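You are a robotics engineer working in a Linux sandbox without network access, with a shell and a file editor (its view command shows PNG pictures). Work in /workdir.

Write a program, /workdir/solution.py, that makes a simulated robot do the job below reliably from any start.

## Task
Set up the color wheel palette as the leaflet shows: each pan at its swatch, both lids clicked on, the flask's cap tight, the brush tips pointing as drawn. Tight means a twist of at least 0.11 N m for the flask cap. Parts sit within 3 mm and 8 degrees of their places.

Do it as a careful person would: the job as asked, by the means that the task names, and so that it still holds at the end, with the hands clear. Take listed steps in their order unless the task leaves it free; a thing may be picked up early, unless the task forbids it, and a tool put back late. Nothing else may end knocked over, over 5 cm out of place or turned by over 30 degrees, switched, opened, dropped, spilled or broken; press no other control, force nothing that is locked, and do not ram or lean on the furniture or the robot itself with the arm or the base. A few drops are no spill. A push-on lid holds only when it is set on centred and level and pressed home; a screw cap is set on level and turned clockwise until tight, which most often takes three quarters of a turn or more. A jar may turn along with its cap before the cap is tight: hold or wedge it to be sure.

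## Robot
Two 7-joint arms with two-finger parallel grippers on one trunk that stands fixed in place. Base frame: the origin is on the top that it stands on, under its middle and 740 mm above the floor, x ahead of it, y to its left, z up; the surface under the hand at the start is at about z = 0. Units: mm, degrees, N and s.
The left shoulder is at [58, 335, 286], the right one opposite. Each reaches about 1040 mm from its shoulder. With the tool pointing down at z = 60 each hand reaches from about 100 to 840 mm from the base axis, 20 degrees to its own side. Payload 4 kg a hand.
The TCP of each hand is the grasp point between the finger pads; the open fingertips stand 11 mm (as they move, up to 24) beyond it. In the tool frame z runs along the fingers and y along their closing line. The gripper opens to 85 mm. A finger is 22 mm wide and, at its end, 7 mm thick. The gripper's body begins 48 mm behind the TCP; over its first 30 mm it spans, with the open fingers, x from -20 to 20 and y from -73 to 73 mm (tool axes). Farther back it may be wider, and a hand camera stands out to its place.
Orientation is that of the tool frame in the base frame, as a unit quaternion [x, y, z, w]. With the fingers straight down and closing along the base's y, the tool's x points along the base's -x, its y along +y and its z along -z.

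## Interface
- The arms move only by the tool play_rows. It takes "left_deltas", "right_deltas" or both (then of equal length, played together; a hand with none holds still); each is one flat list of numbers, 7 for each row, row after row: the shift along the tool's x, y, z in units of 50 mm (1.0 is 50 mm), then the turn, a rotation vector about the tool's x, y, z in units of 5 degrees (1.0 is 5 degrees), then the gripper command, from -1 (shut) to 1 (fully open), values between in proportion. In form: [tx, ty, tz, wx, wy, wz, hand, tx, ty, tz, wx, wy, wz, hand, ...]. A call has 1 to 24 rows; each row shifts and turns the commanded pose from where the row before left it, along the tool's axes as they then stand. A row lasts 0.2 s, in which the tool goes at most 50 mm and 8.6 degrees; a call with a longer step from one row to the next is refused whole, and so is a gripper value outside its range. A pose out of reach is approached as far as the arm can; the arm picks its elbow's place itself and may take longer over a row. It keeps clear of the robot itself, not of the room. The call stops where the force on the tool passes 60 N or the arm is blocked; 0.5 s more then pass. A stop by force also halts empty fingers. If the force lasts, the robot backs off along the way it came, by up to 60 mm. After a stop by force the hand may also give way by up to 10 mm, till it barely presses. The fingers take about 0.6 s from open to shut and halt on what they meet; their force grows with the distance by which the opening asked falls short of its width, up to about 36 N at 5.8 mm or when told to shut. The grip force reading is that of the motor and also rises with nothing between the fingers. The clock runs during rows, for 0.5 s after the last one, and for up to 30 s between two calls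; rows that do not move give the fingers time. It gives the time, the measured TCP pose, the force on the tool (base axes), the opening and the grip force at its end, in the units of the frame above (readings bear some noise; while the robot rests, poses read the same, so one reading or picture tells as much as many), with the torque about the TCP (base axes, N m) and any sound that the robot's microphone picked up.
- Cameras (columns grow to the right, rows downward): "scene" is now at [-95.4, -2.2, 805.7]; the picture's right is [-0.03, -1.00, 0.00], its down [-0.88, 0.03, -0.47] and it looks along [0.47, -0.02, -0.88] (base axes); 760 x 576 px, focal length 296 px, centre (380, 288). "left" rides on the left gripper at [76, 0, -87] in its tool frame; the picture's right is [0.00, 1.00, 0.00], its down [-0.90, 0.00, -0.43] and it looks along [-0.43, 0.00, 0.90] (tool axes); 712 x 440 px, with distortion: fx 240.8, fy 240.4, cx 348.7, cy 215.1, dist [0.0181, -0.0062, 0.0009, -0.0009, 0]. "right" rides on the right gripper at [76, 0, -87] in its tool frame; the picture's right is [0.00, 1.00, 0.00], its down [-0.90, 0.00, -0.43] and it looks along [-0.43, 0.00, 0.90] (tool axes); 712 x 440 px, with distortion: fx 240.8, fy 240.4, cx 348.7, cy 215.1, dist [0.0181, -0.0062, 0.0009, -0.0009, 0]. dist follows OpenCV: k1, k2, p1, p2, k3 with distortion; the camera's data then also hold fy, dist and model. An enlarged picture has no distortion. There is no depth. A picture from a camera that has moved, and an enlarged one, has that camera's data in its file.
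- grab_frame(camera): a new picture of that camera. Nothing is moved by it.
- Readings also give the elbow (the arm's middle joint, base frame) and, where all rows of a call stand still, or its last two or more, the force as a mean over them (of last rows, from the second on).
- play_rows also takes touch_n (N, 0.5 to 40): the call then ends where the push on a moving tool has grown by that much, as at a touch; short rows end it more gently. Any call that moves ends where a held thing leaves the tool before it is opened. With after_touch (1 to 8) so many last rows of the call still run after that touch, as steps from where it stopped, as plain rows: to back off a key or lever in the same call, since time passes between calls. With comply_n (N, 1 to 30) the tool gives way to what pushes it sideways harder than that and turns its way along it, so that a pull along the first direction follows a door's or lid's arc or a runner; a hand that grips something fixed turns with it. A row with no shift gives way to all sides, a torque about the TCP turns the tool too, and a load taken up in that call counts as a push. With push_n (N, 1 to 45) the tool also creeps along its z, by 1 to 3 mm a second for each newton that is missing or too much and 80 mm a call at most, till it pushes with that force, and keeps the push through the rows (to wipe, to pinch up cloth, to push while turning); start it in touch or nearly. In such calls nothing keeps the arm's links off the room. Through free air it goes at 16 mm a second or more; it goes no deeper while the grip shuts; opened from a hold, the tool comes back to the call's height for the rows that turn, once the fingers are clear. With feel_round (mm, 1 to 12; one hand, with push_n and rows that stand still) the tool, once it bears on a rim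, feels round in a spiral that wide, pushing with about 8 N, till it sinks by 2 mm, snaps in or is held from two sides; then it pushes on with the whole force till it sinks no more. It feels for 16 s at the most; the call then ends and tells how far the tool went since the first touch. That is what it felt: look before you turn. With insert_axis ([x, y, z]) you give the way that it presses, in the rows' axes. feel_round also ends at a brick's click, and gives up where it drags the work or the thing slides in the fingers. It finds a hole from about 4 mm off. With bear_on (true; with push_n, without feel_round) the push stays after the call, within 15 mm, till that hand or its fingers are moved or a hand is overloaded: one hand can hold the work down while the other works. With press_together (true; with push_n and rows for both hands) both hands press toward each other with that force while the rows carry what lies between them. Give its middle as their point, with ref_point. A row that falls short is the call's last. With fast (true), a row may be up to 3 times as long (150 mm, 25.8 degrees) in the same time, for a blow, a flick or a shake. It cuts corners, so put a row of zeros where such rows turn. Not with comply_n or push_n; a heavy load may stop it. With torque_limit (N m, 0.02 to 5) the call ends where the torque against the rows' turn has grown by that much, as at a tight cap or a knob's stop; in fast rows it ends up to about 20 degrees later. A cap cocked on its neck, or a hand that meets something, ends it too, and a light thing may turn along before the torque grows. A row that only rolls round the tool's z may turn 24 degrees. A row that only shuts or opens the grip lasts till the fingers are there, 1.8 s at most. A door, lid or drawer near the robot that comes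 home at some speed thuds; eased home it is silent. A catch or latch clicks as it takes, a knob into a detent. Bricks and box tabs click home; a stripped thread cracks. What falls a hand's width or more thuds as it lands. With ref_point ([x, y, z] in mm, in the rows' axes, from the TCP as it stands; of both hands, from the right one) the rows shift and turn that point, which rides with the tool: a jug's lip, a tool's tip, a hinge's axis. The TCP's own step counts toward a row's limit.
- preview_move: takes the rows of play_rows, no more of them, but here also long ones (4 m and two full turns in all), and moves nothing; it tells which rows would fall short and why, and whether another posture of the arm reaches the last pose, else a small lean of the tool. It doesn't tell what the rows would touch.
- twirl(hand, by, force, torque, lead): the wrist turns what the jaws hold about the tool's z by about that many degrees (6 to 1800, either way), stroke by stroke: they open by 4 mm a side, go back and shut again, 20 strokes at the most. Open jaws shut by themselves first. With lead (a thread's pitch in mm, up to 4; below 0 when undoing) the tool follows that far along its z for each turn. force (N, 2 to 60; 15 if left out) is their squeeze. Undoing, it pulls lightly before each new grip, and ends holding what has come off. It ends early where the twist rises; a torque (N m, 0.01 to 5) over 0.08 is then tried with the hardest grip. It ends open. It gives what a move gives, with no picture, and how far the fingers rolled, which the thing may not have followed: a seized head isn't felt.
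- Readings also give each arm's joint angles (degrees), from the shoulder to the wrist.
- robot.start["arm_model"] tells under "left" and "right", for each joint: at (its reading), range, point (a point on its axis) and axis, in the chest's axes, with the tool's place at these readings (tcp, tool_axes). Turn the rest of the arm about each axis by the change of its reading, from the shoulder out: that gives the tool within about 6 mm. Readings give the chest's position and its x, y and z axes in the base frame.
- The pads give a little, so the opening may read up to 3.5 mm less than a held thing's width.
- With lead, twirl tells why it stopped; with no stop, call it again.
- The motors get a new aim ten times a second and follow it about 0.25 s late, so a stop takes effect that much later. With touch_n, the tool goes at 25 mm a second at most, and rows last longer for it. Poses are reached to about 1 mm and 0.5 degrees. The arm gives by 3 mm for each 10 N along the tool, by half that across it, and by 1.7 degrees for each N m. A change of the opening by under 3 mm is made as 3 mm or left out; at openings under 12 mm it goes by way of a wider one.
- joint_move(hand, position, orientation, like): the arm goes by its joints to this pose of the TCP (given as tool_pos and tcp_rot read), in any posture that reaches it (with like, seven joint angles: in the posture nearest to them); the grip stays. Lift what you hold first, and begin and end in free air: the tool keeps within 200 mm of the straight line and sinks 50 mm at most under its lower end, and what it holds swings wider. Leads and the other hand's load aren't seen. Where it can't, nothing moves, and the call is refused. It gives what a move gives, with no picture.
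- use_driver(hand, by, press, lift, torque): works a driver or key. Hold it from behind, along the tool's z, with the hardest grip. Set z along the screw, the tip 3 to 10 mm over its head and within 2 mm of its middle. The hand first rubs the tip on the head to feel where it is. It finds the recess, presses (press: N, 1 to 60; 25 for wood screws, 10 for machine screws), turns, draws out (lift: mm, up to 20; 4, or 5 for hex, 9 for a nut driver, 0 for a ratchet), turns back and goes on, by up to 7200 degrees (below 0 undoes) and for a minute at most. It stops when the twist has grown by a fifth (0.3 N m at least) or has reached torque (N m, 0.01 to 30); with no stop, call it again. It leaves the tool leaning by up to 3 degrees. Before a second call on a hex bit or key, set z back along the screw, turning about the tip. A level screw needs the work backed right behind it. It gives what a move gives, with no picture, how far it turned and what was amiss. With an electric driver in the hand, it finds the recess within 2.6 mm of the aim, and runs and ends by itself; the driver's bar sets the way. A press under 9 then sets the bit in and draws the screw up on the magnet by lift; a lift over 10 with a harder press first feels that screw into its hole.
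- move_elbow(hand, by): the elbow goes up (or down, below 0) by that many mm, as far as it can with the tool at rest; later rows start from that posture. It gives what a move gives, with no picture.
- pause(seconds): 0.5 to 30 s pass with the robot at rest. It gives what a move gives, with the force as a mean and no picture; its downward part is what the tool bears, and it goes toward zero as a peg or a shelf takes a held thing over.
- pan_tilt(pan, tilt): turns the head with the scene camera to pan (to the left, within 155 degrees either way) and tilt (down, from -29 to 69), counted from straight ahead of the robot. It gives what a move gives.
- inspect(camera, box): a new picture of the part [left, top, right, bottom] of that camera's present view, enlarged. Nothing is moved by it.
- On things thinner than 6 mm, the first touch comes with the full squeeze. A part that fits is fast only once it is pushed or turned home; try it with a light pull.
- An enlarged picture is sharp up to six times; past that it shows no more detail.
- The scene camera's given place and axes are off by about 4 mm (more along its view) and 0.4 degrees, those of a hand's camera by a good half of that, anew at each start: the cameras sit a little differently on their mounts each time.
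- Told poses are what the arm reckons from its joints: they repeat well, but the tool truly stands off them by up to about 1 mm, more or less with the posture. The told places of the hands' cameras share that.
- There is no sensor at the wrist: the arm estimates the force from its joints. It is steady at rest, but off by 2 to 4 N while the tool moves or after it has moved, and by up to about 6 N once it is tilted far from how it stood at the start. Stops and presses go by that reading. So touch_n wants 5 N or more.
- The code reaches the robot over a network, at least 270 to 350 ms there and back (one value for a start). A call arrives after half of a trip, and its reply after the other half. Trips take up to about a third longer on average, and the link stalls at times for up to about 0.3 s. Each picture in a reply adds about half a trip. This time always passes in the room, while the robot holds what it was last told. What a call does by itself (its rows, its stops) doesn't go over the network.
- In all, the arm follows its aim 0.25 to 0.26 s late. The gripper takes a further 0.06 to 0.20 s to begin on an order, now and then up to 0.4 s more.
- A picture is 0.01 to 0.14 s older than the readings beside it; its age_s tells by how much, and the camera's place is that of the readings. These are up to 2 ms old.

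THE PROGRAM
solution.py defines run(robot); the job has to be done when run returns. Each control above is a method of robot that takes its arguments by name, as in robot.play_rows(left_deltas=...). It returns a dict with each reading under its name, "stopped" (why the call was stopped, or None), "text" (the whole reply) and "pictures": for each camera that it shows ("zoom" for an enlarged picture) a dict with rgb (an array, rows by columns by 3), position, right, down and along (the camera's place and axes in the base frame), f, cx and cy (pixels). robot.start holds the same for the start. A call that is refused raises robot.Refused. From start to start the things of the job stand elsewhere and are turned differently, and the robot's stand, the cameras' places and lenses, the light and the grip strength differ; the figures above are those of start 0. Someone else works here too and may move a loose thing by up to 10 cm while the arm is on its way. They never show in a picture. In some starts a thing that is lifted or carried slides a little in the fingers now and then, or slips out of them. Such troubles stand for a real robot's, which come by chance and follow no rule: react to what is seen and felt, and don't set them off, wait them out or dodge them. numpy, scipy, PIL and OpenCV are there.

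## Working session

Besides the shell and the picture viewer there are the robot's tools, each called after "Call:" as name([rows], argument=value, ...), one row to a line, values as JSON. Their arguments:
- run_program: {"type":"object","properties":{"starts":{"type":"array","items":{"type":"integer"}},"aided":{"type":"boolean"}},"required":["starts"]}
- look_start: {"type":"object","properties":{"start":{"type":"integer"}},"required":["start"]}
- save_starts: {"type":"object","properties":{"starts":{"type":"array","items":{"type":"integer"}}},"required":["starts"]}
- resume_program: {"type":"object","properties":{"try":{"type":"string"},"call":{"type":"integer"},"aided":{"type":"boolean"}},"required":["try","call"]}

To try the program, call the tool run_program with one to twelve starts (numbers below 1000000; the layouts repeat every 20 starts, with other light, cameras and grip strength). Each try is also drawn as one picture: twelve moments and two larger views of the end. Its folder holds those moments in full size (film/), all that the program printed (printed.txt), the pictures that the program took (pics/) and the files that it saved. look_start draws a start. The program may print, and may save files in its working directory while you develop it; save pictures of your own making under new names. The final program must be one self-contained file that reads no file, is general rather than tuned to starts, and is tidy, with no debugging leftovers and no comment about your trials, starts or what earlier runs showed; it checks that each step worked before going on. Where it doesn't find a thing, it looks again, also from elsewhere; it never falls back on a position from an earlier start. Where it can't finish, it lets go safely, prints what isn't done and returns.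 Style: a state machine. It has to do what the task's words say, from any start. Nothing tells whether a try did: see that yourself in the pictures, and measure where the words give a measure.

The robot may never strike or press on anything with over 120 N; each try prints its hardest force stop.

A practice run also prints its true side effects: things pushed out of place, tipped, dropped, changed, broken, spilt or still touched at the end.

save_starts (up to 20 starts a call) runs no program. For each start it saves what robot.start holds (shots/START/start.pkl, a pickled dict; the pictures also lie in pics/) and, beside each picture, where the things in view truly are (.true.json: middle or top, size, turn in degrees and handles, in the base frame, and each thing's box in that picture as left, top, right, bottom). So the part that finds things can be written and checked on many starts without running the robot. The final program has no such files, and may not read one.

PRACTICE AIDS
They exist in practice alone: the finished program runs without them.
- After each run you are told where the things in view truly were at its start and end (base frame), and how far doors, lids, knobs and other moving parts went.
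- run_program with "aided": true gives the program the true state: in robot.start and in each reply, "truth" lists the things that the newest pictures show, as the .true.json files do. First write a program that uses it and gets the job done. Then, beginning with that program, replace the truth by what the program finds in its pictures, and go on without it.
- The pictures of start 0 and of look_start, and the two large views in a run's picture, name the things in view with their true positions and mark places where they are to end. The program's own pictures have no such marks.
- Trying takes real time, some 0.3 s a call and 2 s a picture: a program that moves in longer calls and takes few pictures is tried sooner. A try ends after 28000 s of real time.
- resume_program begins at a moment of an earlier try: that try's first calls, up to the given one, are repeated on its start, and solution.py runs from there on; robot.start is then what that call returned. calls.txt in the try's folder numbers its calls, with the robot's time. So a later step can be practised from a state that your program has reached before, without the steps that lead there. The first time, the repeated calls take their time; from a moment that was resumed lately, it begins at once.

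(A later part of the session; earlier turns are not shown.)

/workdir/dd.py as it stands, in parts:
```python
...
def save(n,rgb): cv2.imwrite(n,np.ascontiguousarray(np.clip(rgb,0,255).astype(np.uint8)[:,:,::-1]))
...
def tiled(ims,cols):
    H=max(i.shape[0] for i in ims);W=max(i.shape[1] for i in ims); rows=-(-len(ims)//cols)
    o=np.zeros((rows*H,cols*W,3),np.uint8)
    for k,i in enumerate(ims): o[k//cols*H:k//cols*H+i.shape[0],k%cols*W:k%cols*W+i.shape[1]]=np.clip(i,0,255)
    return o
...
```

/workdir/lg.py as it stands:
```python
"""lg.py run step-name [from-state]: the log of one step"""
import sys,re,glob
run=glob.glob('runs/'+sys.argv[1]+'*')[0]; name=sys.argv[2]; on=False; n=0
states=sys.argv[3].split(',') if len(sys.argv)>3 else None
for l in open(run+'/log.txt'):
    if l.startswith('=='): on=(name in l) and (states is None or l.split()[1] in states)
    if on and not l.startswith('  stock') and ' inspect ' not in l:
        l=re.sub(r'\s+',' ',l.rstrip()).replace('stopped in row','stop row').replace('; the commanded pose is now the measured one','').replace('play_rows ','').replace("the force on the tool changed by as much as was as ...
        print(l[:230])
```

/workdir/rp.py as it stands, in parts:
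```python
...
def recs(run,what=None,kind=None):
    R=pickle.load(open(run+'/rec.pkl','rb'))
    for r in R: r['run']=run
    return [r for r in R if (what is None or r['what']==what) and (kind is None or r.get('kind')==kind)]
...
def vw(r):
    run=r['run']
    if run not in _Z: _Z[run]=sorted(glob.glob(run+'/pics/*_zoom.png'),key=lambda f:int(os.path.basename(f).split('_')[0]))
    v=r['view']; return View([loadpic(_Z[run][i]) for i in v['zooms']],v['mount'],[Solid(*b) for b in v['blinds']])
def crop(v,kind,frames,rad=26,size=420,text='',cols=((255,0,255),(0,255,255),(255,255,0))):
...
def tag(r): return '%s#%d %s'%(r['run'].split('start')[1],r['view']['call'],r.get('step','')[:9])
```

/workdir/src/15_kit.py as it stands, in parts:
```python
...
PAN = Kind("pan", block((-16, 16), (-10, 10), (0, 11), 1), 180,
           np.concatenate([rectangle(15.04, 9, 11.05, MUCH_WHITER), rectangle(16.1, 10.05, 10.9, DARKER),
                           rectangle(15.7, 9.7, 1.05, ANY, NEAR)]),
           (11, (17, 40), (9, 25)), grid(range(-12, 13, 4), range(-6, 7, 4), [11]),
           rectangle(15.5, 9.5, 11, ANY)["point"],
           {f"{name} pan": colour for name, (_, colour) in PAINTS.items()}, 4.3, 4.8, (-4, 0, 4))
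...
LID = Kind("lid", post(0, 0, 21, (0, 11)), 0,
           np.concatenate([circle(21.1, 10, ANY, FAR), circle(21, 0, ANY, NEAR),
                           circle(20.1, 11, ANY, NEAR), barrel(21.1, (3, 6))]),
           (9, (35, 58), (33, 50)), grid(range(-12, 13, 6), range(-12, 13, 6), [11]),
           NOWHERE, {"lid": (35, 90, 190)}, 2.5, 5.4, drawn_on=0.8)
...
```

```bash
cd /workdir; for a in "110 lemon" "110 umber" "109 right" "111 left" "101 right" "108 right"; do set -- $a; echo "---- $a"; n="$2"; case $2 in right|left) n="$2 cup's lid";; esac; python lg.py 019_start$1 "$n" GRASP,SEAT,APPROACH 2>/dev/null| grep -v "^ wheel" | cut -c1-170 | head -42; done
```

```text
---- 110 lemon
== APPROACH lemon pan (real 233 cpu 14)
 plan left thing [252.16 196.48 5.41] yaw 3.8 tilt 0.0 agr 0.99 odd 0.05 lean 10 w 20/34 spin -4 h 50 q [-30. 34. -79. 123. 30. 60. 110.]
 #88 l n3 p[373.6, -73.9, 162.6] F[-0.4, 0.8, 0.2] w27.5 t170
 #89 l n1 p[373.4, -73.9, 162.2] F[-0.4, 0.8, 0.5] w85.1 t171
 #90 joint_move l n0 p[278.9, 198.0, 163.8] F[-1.7, 0.3, 0.8] w85.1 t175
 plan left thing [251.22 197.29 6.45] yaw 3.7 tilt 0.0 agr 0.99 odd 0.17 lean 10 w 20/34 spin -4 h 50 q [-30. 34. -79. 124. 30. 60. 111.]
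== GRASP lemon pan (real 244 cpu 15)
 #92 l n5 p[258.7, 198.1, 56.6] F[-0.1, 0.7, -0.5] w34.3 t178
 near [251.33 196.99 6.01] yaw 3.6 tilt 0.0 agr 1.00 odd 0.04 moved [ 0.1 -0.3 -0.4] 0.0
 #94 l n1 p[258.2, 197.2, 45.7] F[-2.1, 1.0, -1.7] w34.3 t180
 #95 l n4 {'touch_n': 7.0} p[253.6, 197.3, 31.2] F[-1.0, 0.2, -3.3] w34.3 t182
 #96 l n1 p[256.4, 197.3, 35.2] F[-1.1, 1.0, -1.9] w34.3 t183
 #97 l n1 p[256.1, 197.3, 34.9] F[-1.2, 1.0, -1.9] w0.0 t184
!! SETBACK GRASP the fingers did not close on it
== APPROACH lemon pan (real 274 cpu 18)
 plan left thing [203.86 218.84 5.32] yaw 3.7 tilt 0.0 agr 0.98 odd 0.17 lean 20 w 20/34 spin -4 h 50 q [-33. 37. -74. 122. 23. 65. 121.]
 #106 joint_move l n0 p[258.4, 222.1, 163.7] F[-0.8, 1.1, -0.3] w85.1 t200
 plan left thing [203.86 218.84 5.32] yaw 3.7 tilt 0.0 agr 0.99 odd 0.20 lean 20 w 20/34 spin -4 h 50 q [-33. 37. -74. 122. 23. 65. 121.]
== GRASP lemon pan (real 281 cpu 20)
 #108 l n5 p[219.4, 220.3, 56.7] F[-0.7, 1.4, -0.2] w33.7 t203
 near [204.18 218.53 6.11] yaw 3.6 tilt 0.0 agr 1.00 odd 0.04 moved [ 0.3 -0.3 0.8] 0.0
 #110 l n1 p[216.8, 219.3, 46.9] F[-0.7, 1.5, -0.3] w33.7 t205
 #111 l n4 {'touch_n': 7.0} p[210.9, 218.1, 32.2] F[0.4, 2.1, 0.5] w33.7 t206
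 #112 l n1 p[212.5, 220.3, 36.1] F[-0.8, 2.1, -0.5] w33.7 t207
 #113 l n1 p[212.6, 220.2, 36.0] F[-1.0, 2.1, -0.5] w20.0 t209
== SEAT lemon pan (real 296 cpu 20)
 held [-2.38 0.03 30.96] dr [-0.2 -0.5 0.4] d [-0.13 0.03 -0.04] agr 0.91
 off seat [ 1.07 0.53 26.36] r[ 0.2 -0.4 -0.5]
 #117 l n1 p[386.4, -27.2, 64.3] F[-0.1, 1.2, 0.0] w20.0 t216
 #118 l n3 p[385.4, -26.3, 60.4] F[-0.1, 1.5, -0.6] w20.0 t218
 held [-2.44 -0.23 31.06] dr [-0.2 -0.5 0.6] d [-0.19 -0.23 0.06] agr 0.97
 off seat [-0.41 0.42 7.41] r[ 0.1 -0.1 -0.1]
 #120 l n10 {'touch_n': 7.0} p[386.5, -26.5, 54.5] F[0.6, 1.9, 1.4] w20.0 t221 stop row 8 (left hand): TOUCH
 down [0.68 0.22 1.51] r[ 0.1 -0.1 -0.1]
 down [0.68 0.22 1.51] r[ 0.1 -0.1 -0.1]
---- 110 umber
== APPROACH umber pan (real 540 cpu 28)
 plan left thing [166.71 284.81 2.91] yaw 118.1 tilt 16.5 agr 1.00 odd 0.01 lean 40 w 20/34 spin -28 h 50 q [-11. 39. -72. 122. 29. 76. 164.]
 #244 l n3 p[334.2, 49.8, 162.9] F[2.4, 0.6, -1.0] w27.5 t412
 #245 l n1 p[334.5, 49.4, 163.5] F[1.3, 0.8, -1.2] w84.7 t413
 #246 joint_move l n0 p[219.0, 232.3, 163.7] F[-2.6, 2.1, 2.9] w84.7 t429
 plan left thing [166.71 284.81 2.91] yaw 118.1 tilt 16.5 agr 1.00 odd 0.03 lean 40 w 20/34 spin -28 h 50 q [-11. 39. -72. 122. 29. 76. 164.]
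== GRASP umber pan (real 553 cpu 29)
 #248 l n6 p[180.9, 272.5, 54.7] F[0.3, 1.7, 1.3] w34.3 t432
 near [167.67 286.74 3.37] yaw 117.5 tilt 0.0 agr 0.96 odd 0.06 moved [1. 1.9 0.5] 16.5
!! SETBACK GRASP it is not where it was seen
== APPROACH umber pan (real 568 cpu 29)
 plan left thing [167.67 286.74 3.37] yaw 117.5 tilt 0.0 agr 0.97 odd 0.02 lean 40 w 32/46 spin -28 h 50 q [-55. 51. -67. 109. 20. 82. 128.]
 #257 joint_move l n0 p[278.5, 344.4, 164.2] F[-2.0, 1.2, -0.6] w85.1 t443
 plan left thing [167.67 286.74 3.37] yaw 117.5 tilt 0.0 agr 1.00 odd 0.02 lean 40 w 32/46 spin -28 h 50 q [-55. 51. -67. 109. 20. 82. 128.]
== GRASP umber pan (real 572 cpu 30)
 #259 l n6 p[196.1, 301.7, 52.8] F[-1.9, 3.1, -1.7] w46.4 t446
 near [167.46 284.48 5.51] yaw 117.6 tilt 10.8 agr 0.91 odd 0.00 moved [-0.2 -2.3 2.1] 10.8
!! SETBACK GRASP it is not where it was seen
== APPROACH umber pan (real 584 cpu 31)
 plan left thing [167.46 284.48 5.51] yaw 117.6 tilt 10.8 agr 0.91 odd 0.01 lean 30 w 32/46 spin -28 h 50 q [-69. 47. -70. 118. 19. 74. 140.]
 #268 joint_move l n0 p[250.7, 358.1, 164.2] F[-1.3, 0.6, -2.3] w85.1 t458
 plan left thing [167.46 284.48 5.51] yaw 117.6 tilt 10.8 agr 1.00 odd 0.02 lean 30 w 32/46 spin -28 h 50 q [-69. 47. -70. 118. 19. 74. 140.]
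== GRASP umber pan (real 588 cpu 31)
 #270 l n6 p[189.3, 305.2, 52.9] F[-1.1, 1.9, -3.6] w46.4 t461
 near [167.27 286.9 5.11] yaw 117.9 tilt 0.0 agr 1.00 odd 0.02 moved [-0.2 2.4 -0.4] 10.8
!! SETBACK GRASP it is not where it was seen
== APPROACH umber pan (real 602 cpu 32)
 plan left thing [167.27 286.9 5.11] yaw 117.9 tilt 0.0 agr 0.98 odd 0.01 lean -30 w 20/34 spin -28 h 50 q [ 2. 41. -70. 120. 30. 80. -30.]
 #279 joint_move l n0 p[207.8, 210.7, 164.4] F[-2.6, 0.7, -1.3] w85.1 t481
 plan left thing [167.27 286.9 5.11] yaw 117.9 tilt 0.0 agr 1.00 odd 0.03 lean -30 w 20/34 spin -28 h 50 q [ 2. 41. -70. 120. 30. 80. -30.]
== GRASP umber pan (real 612 cpu 33)
 #281 l n6 p[178.8, 265.9, 54.9] F[-3.5, -1.2, 2.4] w33.7 t484
 near [167.13 283.86 4.73] yaw 118.1 tilt 16.4 agr 1.00 odd 0.02 moved [-0.1 -3. -0.4] 16.4
!! SETBACK GRASP it is not where it was seen
== APPROACH umber pan (real 637 cpu 34)
 plan left thing [167.13 283.86 4.73] yaw 118.1 tilt 16.4 agr 0.89 odd 0.04 lean -30 w 32/46 spin -28 h 50 q [-73. 51. -69. 114. 19. 78. -34.]
 #290 joint_move l n0 p[254.9, 379.0, 164.0] F[-1.3, 0.9, -1.5] w85.1 t512
 plan left thing [167.13 283.86 4.73] yaw 118.1 tilt 16.4 agr 1.00 odd 0.01 lean -30 w 32/46 spin -28 h 50 q [-73. 51. -69. 114. 19. 78. -34.]
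== GRASP umber pan (real 647 cpu 35)
 #292 l n6 p[189.1, 309.8, 52.9] F[-2.6, 4.2, -2.4] w46.0 t514
 near [167.31 283.32 4.77] yaw 118.2 tilt 16.2 agr 1.00 odd 0.02 moved [ 0.2 -0.5 0. ] 0.6
 #294 l n1 p[184.6, 304.4, 42.4] F[-4.7, 2.5, -1.7] w46.0 t516
---- 109 right
== APPROACH right cup's lid (real 796 cpu 32)
 plan right thing [ 266.38 -255.33 3.73] yaw 171.8 tilt 8.5 agr 0.79 odd 0.02 lean 10 w 42/56 spin 8 h 59 q [-54. 36. -84. 126. 30. 59. 144.]
 #364 r n3 p[338.4, 169.0, 159.7] F[-1.1, 1.0, 0.5] w56.0 t632
 #365 r n1 p[338.5, 169.0, 159.2] F[-1.0, 1.0, 0.4] w85.2 t633
 #366 joint_move r n0 p[292.5, -273.4, 164.0] F[0.4, 1.3, 1.4] w85.2 t638
 plan right thing [ 273.14 -255.46 2.16] yaw 55.2 tilt 10.5 agr 1.00 odd 0.02 lean 10 w 42/56 spin 5 h 69 q [-72. 43. -86. 127. 28. 57. 85.]
 #368 joint_move r n0 p[296.0, -310.3, 164.2] F[0.2, 0.0, 0.1] w85.2 t643
== GRASP right cup's lid (real 805 cpu 33)
 #369 r n6 p[280.2, -270.5, 48.4] F[0.3, -1.1, 1.7] w56.0 t645
 near [ 272.88 -255.5 4.11] yaw 55.3 tilt 8.9 agr 1.00 odd 0.01 moved [-0.3 -0. 1.9] 7.2
 #371 r n2 p[274.5, -267.8, 43.0] F[0.5, -1.4, 0.3] w56.0 t648 right hand out of reach, approached as far as the arm can: row 2 (row 2: joint 4 at its end (1 is at the sh
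!! SETBACK GRASP a pose is out of reach
== APPROACH right cup's lid (real 821 cpu 35)
 plan right thing [ 272.13 -257.15 4.03] yaw 137.6 tilt 10.2 agr 1.00 odd 0.00 lean -0 w 42/56 spin 12 h 69 q [-35. 54. -97. 122. 47. 81. 155.]
 #379 joint_move r n0 p[299.4, -247.7, 164.0] F[0.9, -0.8, 0.2] w85.2 t662
 plan right thing [ 272.13 -257.15 4.03] yaw 137.6 tilt 10.2 agr 1.00 odd 0.01 lean -0 w 42/56 spin 12 h 69 q [-35. 54. -97. 122. 47. 81. 155.]
== GRASP right cup's lid (real 825 cpu 35)
 #381 r n5 p[279.6, -254.1, 51.0] F[-0.2, -0.5, -0.4] w56.0 t665
 near [ 272.66 -255.53 4.29] yaw 134.2 tilt 13.7 agr 1.00 odd 0.01 moved [0.5 1.6 0.3] 20.4
!! SETBACK GRASP it is not where it was seen
== APPROACH right cup's lid (real 837 cpu 36)
 plan right thing [ 272.66 -255.53 4.29] yaw 134.2 tilt 13.7 agr 1.00 odd 0.01 lean 10 w 42/56 spin -14 h 69 q [-62. 38. -86. 128. 30. 56. 153.]
 #390 joint_move r n0 p[294.3, -286.8, 163.9] F[-1.6, -0.8, -0.1] w85.2 t679
 plan right thing [ 272.66 -255.53 4.29] yaw 134.2 tilt 13.7 agr 1.00 odd 0.01 lean 10 w 42/56 spin -14 h 69 q [-62. 38. -86. 128. 30. 56. 153.]
== GRASP right cup's lid (real 842 cpu 36)
 #392 r n5 p[278.3, -265.4, 52.8] F[2.0, -0.9, 0.0] w56.0 t682
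 near [ 272.19 -255.99 4.86] yaw 133.3 tilt 12.8 agr 0.94 odd 0.01 moved [-0.5 -0.5 0.6] 2.0
 #394 r n1 p[278.6, -263.1, 44.0] F[0.8, -0.2, 1.1] w56.0 t684
 #395 r n5 {'touch_n': 7.0} p[275.4, -260.7, 27.4] F[-0.7, -0.8, 2.9] w56.0 t686 stop row 5 (right hand): TOUCH
 #396 r n1 p[276.4, -260.7, 30.6] F[-0.4, -1.4, 1.4] w56.0 t687
 #397 r n1 p[276.1, -260.7, 30.7] F[-0.2, -1.5, 1.7] w42.0 t689
== SEAT right cup's lid (real 857 cpu 36)
 held [-0.98 -0.18 26.71] dr [0.1 0.2 0. ] d [-0.56 -0.18 0.16] agr 0.99
 off seat [-0.27 0.08 28.46] r[-0.2 -0.2 -0.1]
 #401 r n1 p[343.9, 77.4, 81.5] F[-0.1, 0.1, 1.7] w42.0 t696
 #402 r n3 p[343.9, 77.8, 77.4] F[-0.4, -0.1, 2.1] w42.0 t698
 held [-0.73 -0.13 26.65] dr [0.1 0. 0. ] d [-0.31 -0.13 0.11] agr 0.97
 off seat [ 0.31 -0.52 9.49] r[-0.3 -0.3 -0.1]
 #404 r n11 {'touch_n': 7.0} p[343.1, 77.6, 67.8] F[-0.3, -1.2, 2.4] w42.0 t702 stop row 11 (right hand): TOUCH
 down [ 0.55 0.27 -0.11] r[-0.3 -0.3 -0.1]
 down [ 0.55 0.27 -0.11] r[-0.3 -0.3 -0.1]
---- 111 left
== APPROACH left cup's lid (real 664 cpu 30)
!! SETBACK APPROACH the fingers cannot get at it
== APPROACH left cup's lid (real 681 cpu 34)
 plan right thing [ 311.94 -120.52 0.18] yaw 101.6 tilt 0.0 agr 1.00 odd 0.03 lean -0 w 42/56 spin -11 h 59 q [-12. 35. -75. 119. 40. 58. 138.]
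 #319 joint_move r n0 p[311.5, -120.0, 164.5] F[1.2, 0.0, 1.6] w85.1 t500
 plan right thing [ 313.14 -120.81 2.68] yaw 176.8 tilt 0.0 agr 0.98 odd 0.03 lean -0 w 42/56 spin 3 h 59 q [-12. 35. -75. 119. 40. 58. 134.]
== GRASP left cup's lid (real 687 cpu 36)
 #321 r n5 p[313.0, -120.6, 51.4] F[-0.7, 0.0, 0.3] w56.3 t503
 near [ 312.61 -121.11 4.77] yaw 176.1 tilt 0.0 agr 0.92 odd 0.01 moved [-0.5 -0.3 2.1] 0.0
 #323 r n1 p[313.6, -121.6, 43.7] F[-0.3, 0.6, 1.1] w56.3 t505
 #324 r n5 {'touch_n': 7.0} p[312.1, -120.8, 25.8] F[0.4, 1.1, 1.0] w56.3 t506
 #325 r n1 p[313.2, -120.8, 31.7] F[-0.4, 1.3, -1.7] w56.3 t508
 #326 r n1 p[313.0, -120.9, 31.3] F[-0.3, 1.4, -1.6] w41.9 t509
== SEAT left cup's lid (real 701 cpu 36)
 held [ 0.77 -1.12 26.1 ] dr [ 0. -0.5 -0. ] d [ 0.22 -1.12 -0.42] agr 0.98
 off seat [-0.68 0.22 19.94] r[-0.6 0.6 -0.1]
 #330 r n1 p[340.0, 167.8, 80.4] F[-0.4, 1.6, 0.3] w41.9 t516
 #331 r n2 p[339.9, 169.1, 77.0] F[-0.5, 2.2, 0.6] w41.9 t517
 held [ 0.25 -0.81 26.13] dr [ 0. -0.6 -0. ] d [-0.3 -0.81 -0.39] agr 0.96
 off seat [-0.09 -0.99 9.74] r[-0.3 0.3 -0.1]
 #333 r n11 {'touch_n': 7.0} p[340.2, 169.1, 66.3] F[-0.8, 0.4, 0.9] w41.9 t521 stop row 11 (right hand): TOUCH
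 down [-0.39 -0.99 -0.96] r[-0.3 0.3 -0.1]
 down [-0.39 -0.99 -0.96] r[-0.3 0.3 -0.1]
---- 101 right
== APPROACH right cup's lid (real 788 cpu 37)
 plan right thing [ 248.11 -193.61 4.24] yaw 12.4 tilt 0.0 agr 0.98 odd 0.04 lean 10 w 42/56 spin -12 h 71 q [-13. 33. -76. 122. 34. 65. 151.]
 #351 r n3 p[290.7, 167.6, 160.0] F[-0.9, 0.7, -0.8] w56.0 t642
 #352 r n1 p[290.5, 167.6, 159.5] F[-0.7, 0.5, -1.5] w85.1 t643
 #353 joint_move r n0 p[264.6, -172.4, 164.3] F[0.0, 0.2, 0.9] w85.1 t647
 plan right thing [ 248.78 -193.22 1.06] yaw 6.0 tilt 0.0 agr 1.00 odd 0.04 lean 10 w 42/56 spin -6 h 71 q [-15. 34. -76. 122. 33. 65. 146.]
== GRASP right cup's lid (real 796 cpu 39)
 #355 r n5 p[253.3, -187.1, 53.3] F[1.2, -1.3, -0.1] w56.0 t650
 near [ 248.68 -192.74 2.73] yaw 6.7 tilt 3.5 agr 1.00 odd 0.01 moved [-0.1 0.5 1.7] 3.5
 #357 r n1 p[251.5, -190.1, 44.8] F[0.1, -0.3, -0.7] w56.0 t652
 #358 r n5 {'touch_n': 7.0} p[249.0, -191.4, 27.7] F[1.0, -0.7, 2.9] w56.0 t654 stop row 5 (right hand): TOUCH
 #359 r n1 p[249.6, -190.7, 32.2] F[1.4, -0.8, -1.5] w56.0 t655
 #360 r n1 p[249.4, -190.8, 32.1] F[1.5, -1.2, -0.5] w42.0 t657
== SEAT right cup's lid (real 817 cpu 39)
 held [-2.14 -0.02 28.94] dr [ -0. -18.4 -0. ] d [-0.74 -0.02 -0.46] agr 1.00
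 off seat [ 1.08 0.16 30.48] r[ 12.4 -14.2 -0.1]
 #364 r n3 p[297.9, 84.3, 81.1] F[1.8, -0.1, -0.5] w42.0 t665
 #365 r n3 p[298.7, 85.2, 77.4] F[0.0, -0.6, 1.3] w42.0 t666
 held [-1.08 0.27 28.87] dr [-0. -3.7 -0. ] d [ 0.32 0.27 -0.54] agr 0.97
 off seat [-0.41 0.35 9.78] r[-9.1 11.4 -0.1]
 #367 r n3 p[293.4, 80.1, 83.6] F[0.1, -0.8, -0.3] w42.0 t668
 #368 r n3 p[293.7, 80.7, 79.8] F[-0.5, -1.7, 0.0] w42.0 t670
 held [-2.25 0.22 29.48] dr [ -0. -18.3 -0. ] d [-0.85 0.22 0.07] agr 1.00
 off seat [0.99 1.23 9.27] r[ 9.5 -11.4 -0. ]
 #370 r n3 p[297.7, 84.1, 81.5] F[1.2, -0.7, 0.1] w42.0 t672
 #371 r n2 p[299.3, 83.7, 77.8] F[0.8, -0.7, 0.5] w42.0 t673
 held [-1.34 0.25 28.86] dr [-0. -3.6 -0. ] d [ 0.06 0.25 -0.55] agr 0.97
 off seat [ 0.27 -0.91 10.12] r[-9.2 11.1 -0. ]
 #373 r n3 p[293.8, 79.8, 83.8] F[0.3, -0.5, -1.6] w42.0 t675
 #374 r n3 p[293.8, 81.2, 78.9] F[-0.1, -0.3, 0.3] w42.0 t677
 held [-2.42 0.25 29.31] dr [ -0. -18.1 -0. ] d [-1.02 0.25 -0.09] agr 1.00
 off seat [0.85 1.64 8.4 ] r[ 9.5 -10.9 -0.2]
 #376 r n3 p[297.6, 83.6, 81.5] F[1.1, -1.9, -0.4] w42.0 t679
 #377 r n2 p[298.9, 85.0, 77.9] F[0.4, -1.4, -1.0] w42.0 t680
 held [-0.5 -0.03 28.92] dr [-0. -3.6 0. ] d [ 0.9 -0.03 -0.48] agr 0.97
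 off seat [-0.3 0.23 10.16] r[-8.7 11. -0.1]
 #379 r n3 p[293.6, 79.5, 83.7] F[2.0, -0.1, -1.1] w42.0 t682
 #380 r n3 p[294.5, 81.1, 79.4] F[1.3, 1.3, -0.3] w42.0 t684
 held [-2.33 0.17 29.14] dr [ -0. -18.5 -0. ] d [-0.93 0.17 -0.26] agr 0.97
 off seat [1.61 1.78 9. ] r[ 9.8 -11.5 -0. ]
 #382 r n3 p[298.4, 84.2, 81.6] F[1.1, -0.6, -1.4] w42.0 t686
 #383 r n2 p[298.9, 84.2, 77.7] F[0.2, 0.1, 0.0] w42.0 t687
---- 108 right
== APPROACH right cup's lid (real 879 cpu 66)
 plan right thing [ 274.78 -400.27 3.09] yaw 90.0 tilt 0.0 agr 0.99 odd 0.06 lean 10 w 42/56 spin 0 h 59 q [-83. 35. -80. 124. 31. 61. 114.]
 #378 r n3 p[339.9, -31.2, 159.7] F[-1.1, -0.4, -0.2] w56.3 t684
 #379 r n1 p[339.7, -30.9, 159.1] F[-1.4, -0.1, 0.0] w85.1 t686
 #380 joint_move r n0 p[292.3, -421.5, 163.7] F[0.4, 0.9, -0.5] w85.1 t691
 plan right thing [ 275.07 -400.83 2.14] yaw 82.6 tilt 0.0 agr 1.00 odd 0.08 lean 10 w 42/56 spin 7 h 59 q [-85. 35. -81. 125. 31. 60. 109.]
== GRASP right cup's lid (real 887 cpu 67)
 #382 r n6 p[278.4, -405.8, 54.0] F[-1.6, 0.3, 1.3] w56.3 t694
 near [ 275.49 -401.18 5.12] yaw 83.3 tilt 15.1 agr 0.98 odd 0.03 moved [ 0.4 -0.3 3. ] 15.1
!! SETBACK GRASP it is not where it was seen
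== APPROACH right cup's lid (real 904 cpu 68)
 plan right thing [ 275.49 -401.18 5.12] yaw 83.3 tilt 15.1 agr 1.00 odd 0.06 lean 20 w 42/56 spin 7 h 59 q [-68. 30. -80. 127. 36. 62. 128.]
 #391 joint_move r n0 p[294.2, -390.8, 164.2] F[-0.6, -0.8, -1.0] w85.1 t709
 plan right thing [ 275.49 -401.18 5.12] yaw 83.3 tilt 15.1 agr 1.00 odd 0.08 lean 20 w 42/56 spin 7 h 59 q [-68. 30. -80. 127. 36. 62. 128.]
== GRASP right cup's lid (real 907 cpu 68)
 #393 r n5 p[279.2, -397.4, 55.3] F[0.7, -1.2, 0.8] w56.3 t712
 near [ 274.44 -400.78 5.84] yaw 84.0 tilt 0.0 agr 0.94 odd 0.05 moved [-1.1 0.4 0.7] 15.1
!! SETBACK GRASP it is not where it was seen
== APPROACH right cup's lid (real 920 cpu 71)
 plan right thing [ 274.44 -400.78 5.84] yaw 84.0 tilt 0.0 agr 0.97 odd 0.07 lean 10 w 42/56 spin 6 h 59 q [-64. 52. -97. 125. 49. 82. 147.]
 #402 joint_move r n0 p[299.1, -389.4, 163.6] F[-1.5, -1.5, 0.2] w85.1 t725
 plan right thing [ 274.44 -400.78 5.84] yaw 84.0 tilt 0.0 agr 1.00 odd 0.07 lean 10 w 42/56 spin 6 h 59 q [-64. 52. -97. 125. 49. 82. 147.]
== GRASP right cup's lid (real 925 cpu 71)
 #404 r n5 p[281.0, -397.2, 53.6] F[-0.5, -1.5, 2.1] w56.3 t728
 near [ 274.68 -400.45 4.57] yaw 86.2 tilt 0.0 agr 0.93 odd 0.04 moved [ 0.2 0.3 -1.3] 0.0
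 #406 r n1 p[280.2, -398.1, 42.3] F[-0.9, 0.8, 0.2] w56.3 t730
 #407 r n5 {'touch_n': 7.0} p[278.9, -400.0, 27.5] F[-1.0, -0.3, 1.6] w56.3 t732 stop row 5 (right hand): TOUCH
 #408 r n1 p[277.8, -398.6, 30.5] F[-1.1, 0.3, 0.7] w56.3 t733
 #409 r n1 p[278.1, -398.6, 30.4] F[-1.2, 0.4, 0.6] w42.5 t735
== SEAT right cup's lid (real 937 cpu 72)
 held [-1.38 -0.76 25.69] dr [-0.2 -1. -0. ] d [-0.68 -0.76 -0.41] agr 0.99
 off seat [ 0.02 -0.88 18.03] r[-0.9 -0.8 -0.3]
 #413 r n1 p[343.9, -121.8, 79.8] F[-1.6, -2.8, 1.0] w42.5 t742
 #414 r n3 p[343.9, -122.2, 76.6] F[-2.5, -2.5, 0.6] w42.5 t743
 held [-0.93 -0.75 25.83] dr [-0.2 -0.8 -0. ] d [-0.23 -0.75 -0.28] agr 0.99
 off seat [-0.26 0.11 9.39] r[ 0.3 0.2 -0.4]
 #416 r n11 {'touch_n': 7.0} p[344.2, -121.3, 66.0] F[-0.9, 0.0, 2.9] w42.5 t747 stop row 11 (right hand): TOUCH
 down [ 0.66 -0.25 -1.22] r[ 0.2 0.1 -0.4]
 down [ 0.66 -0.25 -1.22] r[ 0.2 0.1 -0.4]
```

```bash
cd /workdir; cat > t1.py <<'EOF'
from rp import *
ims=[]
R=[r for r in recs('runs/019_start101','held','lid') if r['step'].startswith('right')]
for r in R[:3]+R[-1:]:
    v=vw(r); ims.append(crop(v,LID,[r['out'][0],r['guess']],34,400,tag(r)+' %.2f'%r['out'][1]))
r=[r for r in recs('runs/019_start101','near','lid') if r['step'].startswith('right')][0]; ims.append(crop(vw(r),LID,[r['out'][0]],34,400,tag(r)))
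r=[r for r in recs('runs/019_start105','held','pan') if r['step'].startswith('ochre')][0]; ims.append(crop(vw(r),PAN,[r['out'][0]],26,400,tag(r)))
save('v/d5.png',tiled(ims,3))
EOF
python t1.py
```

```text
(no output)
```

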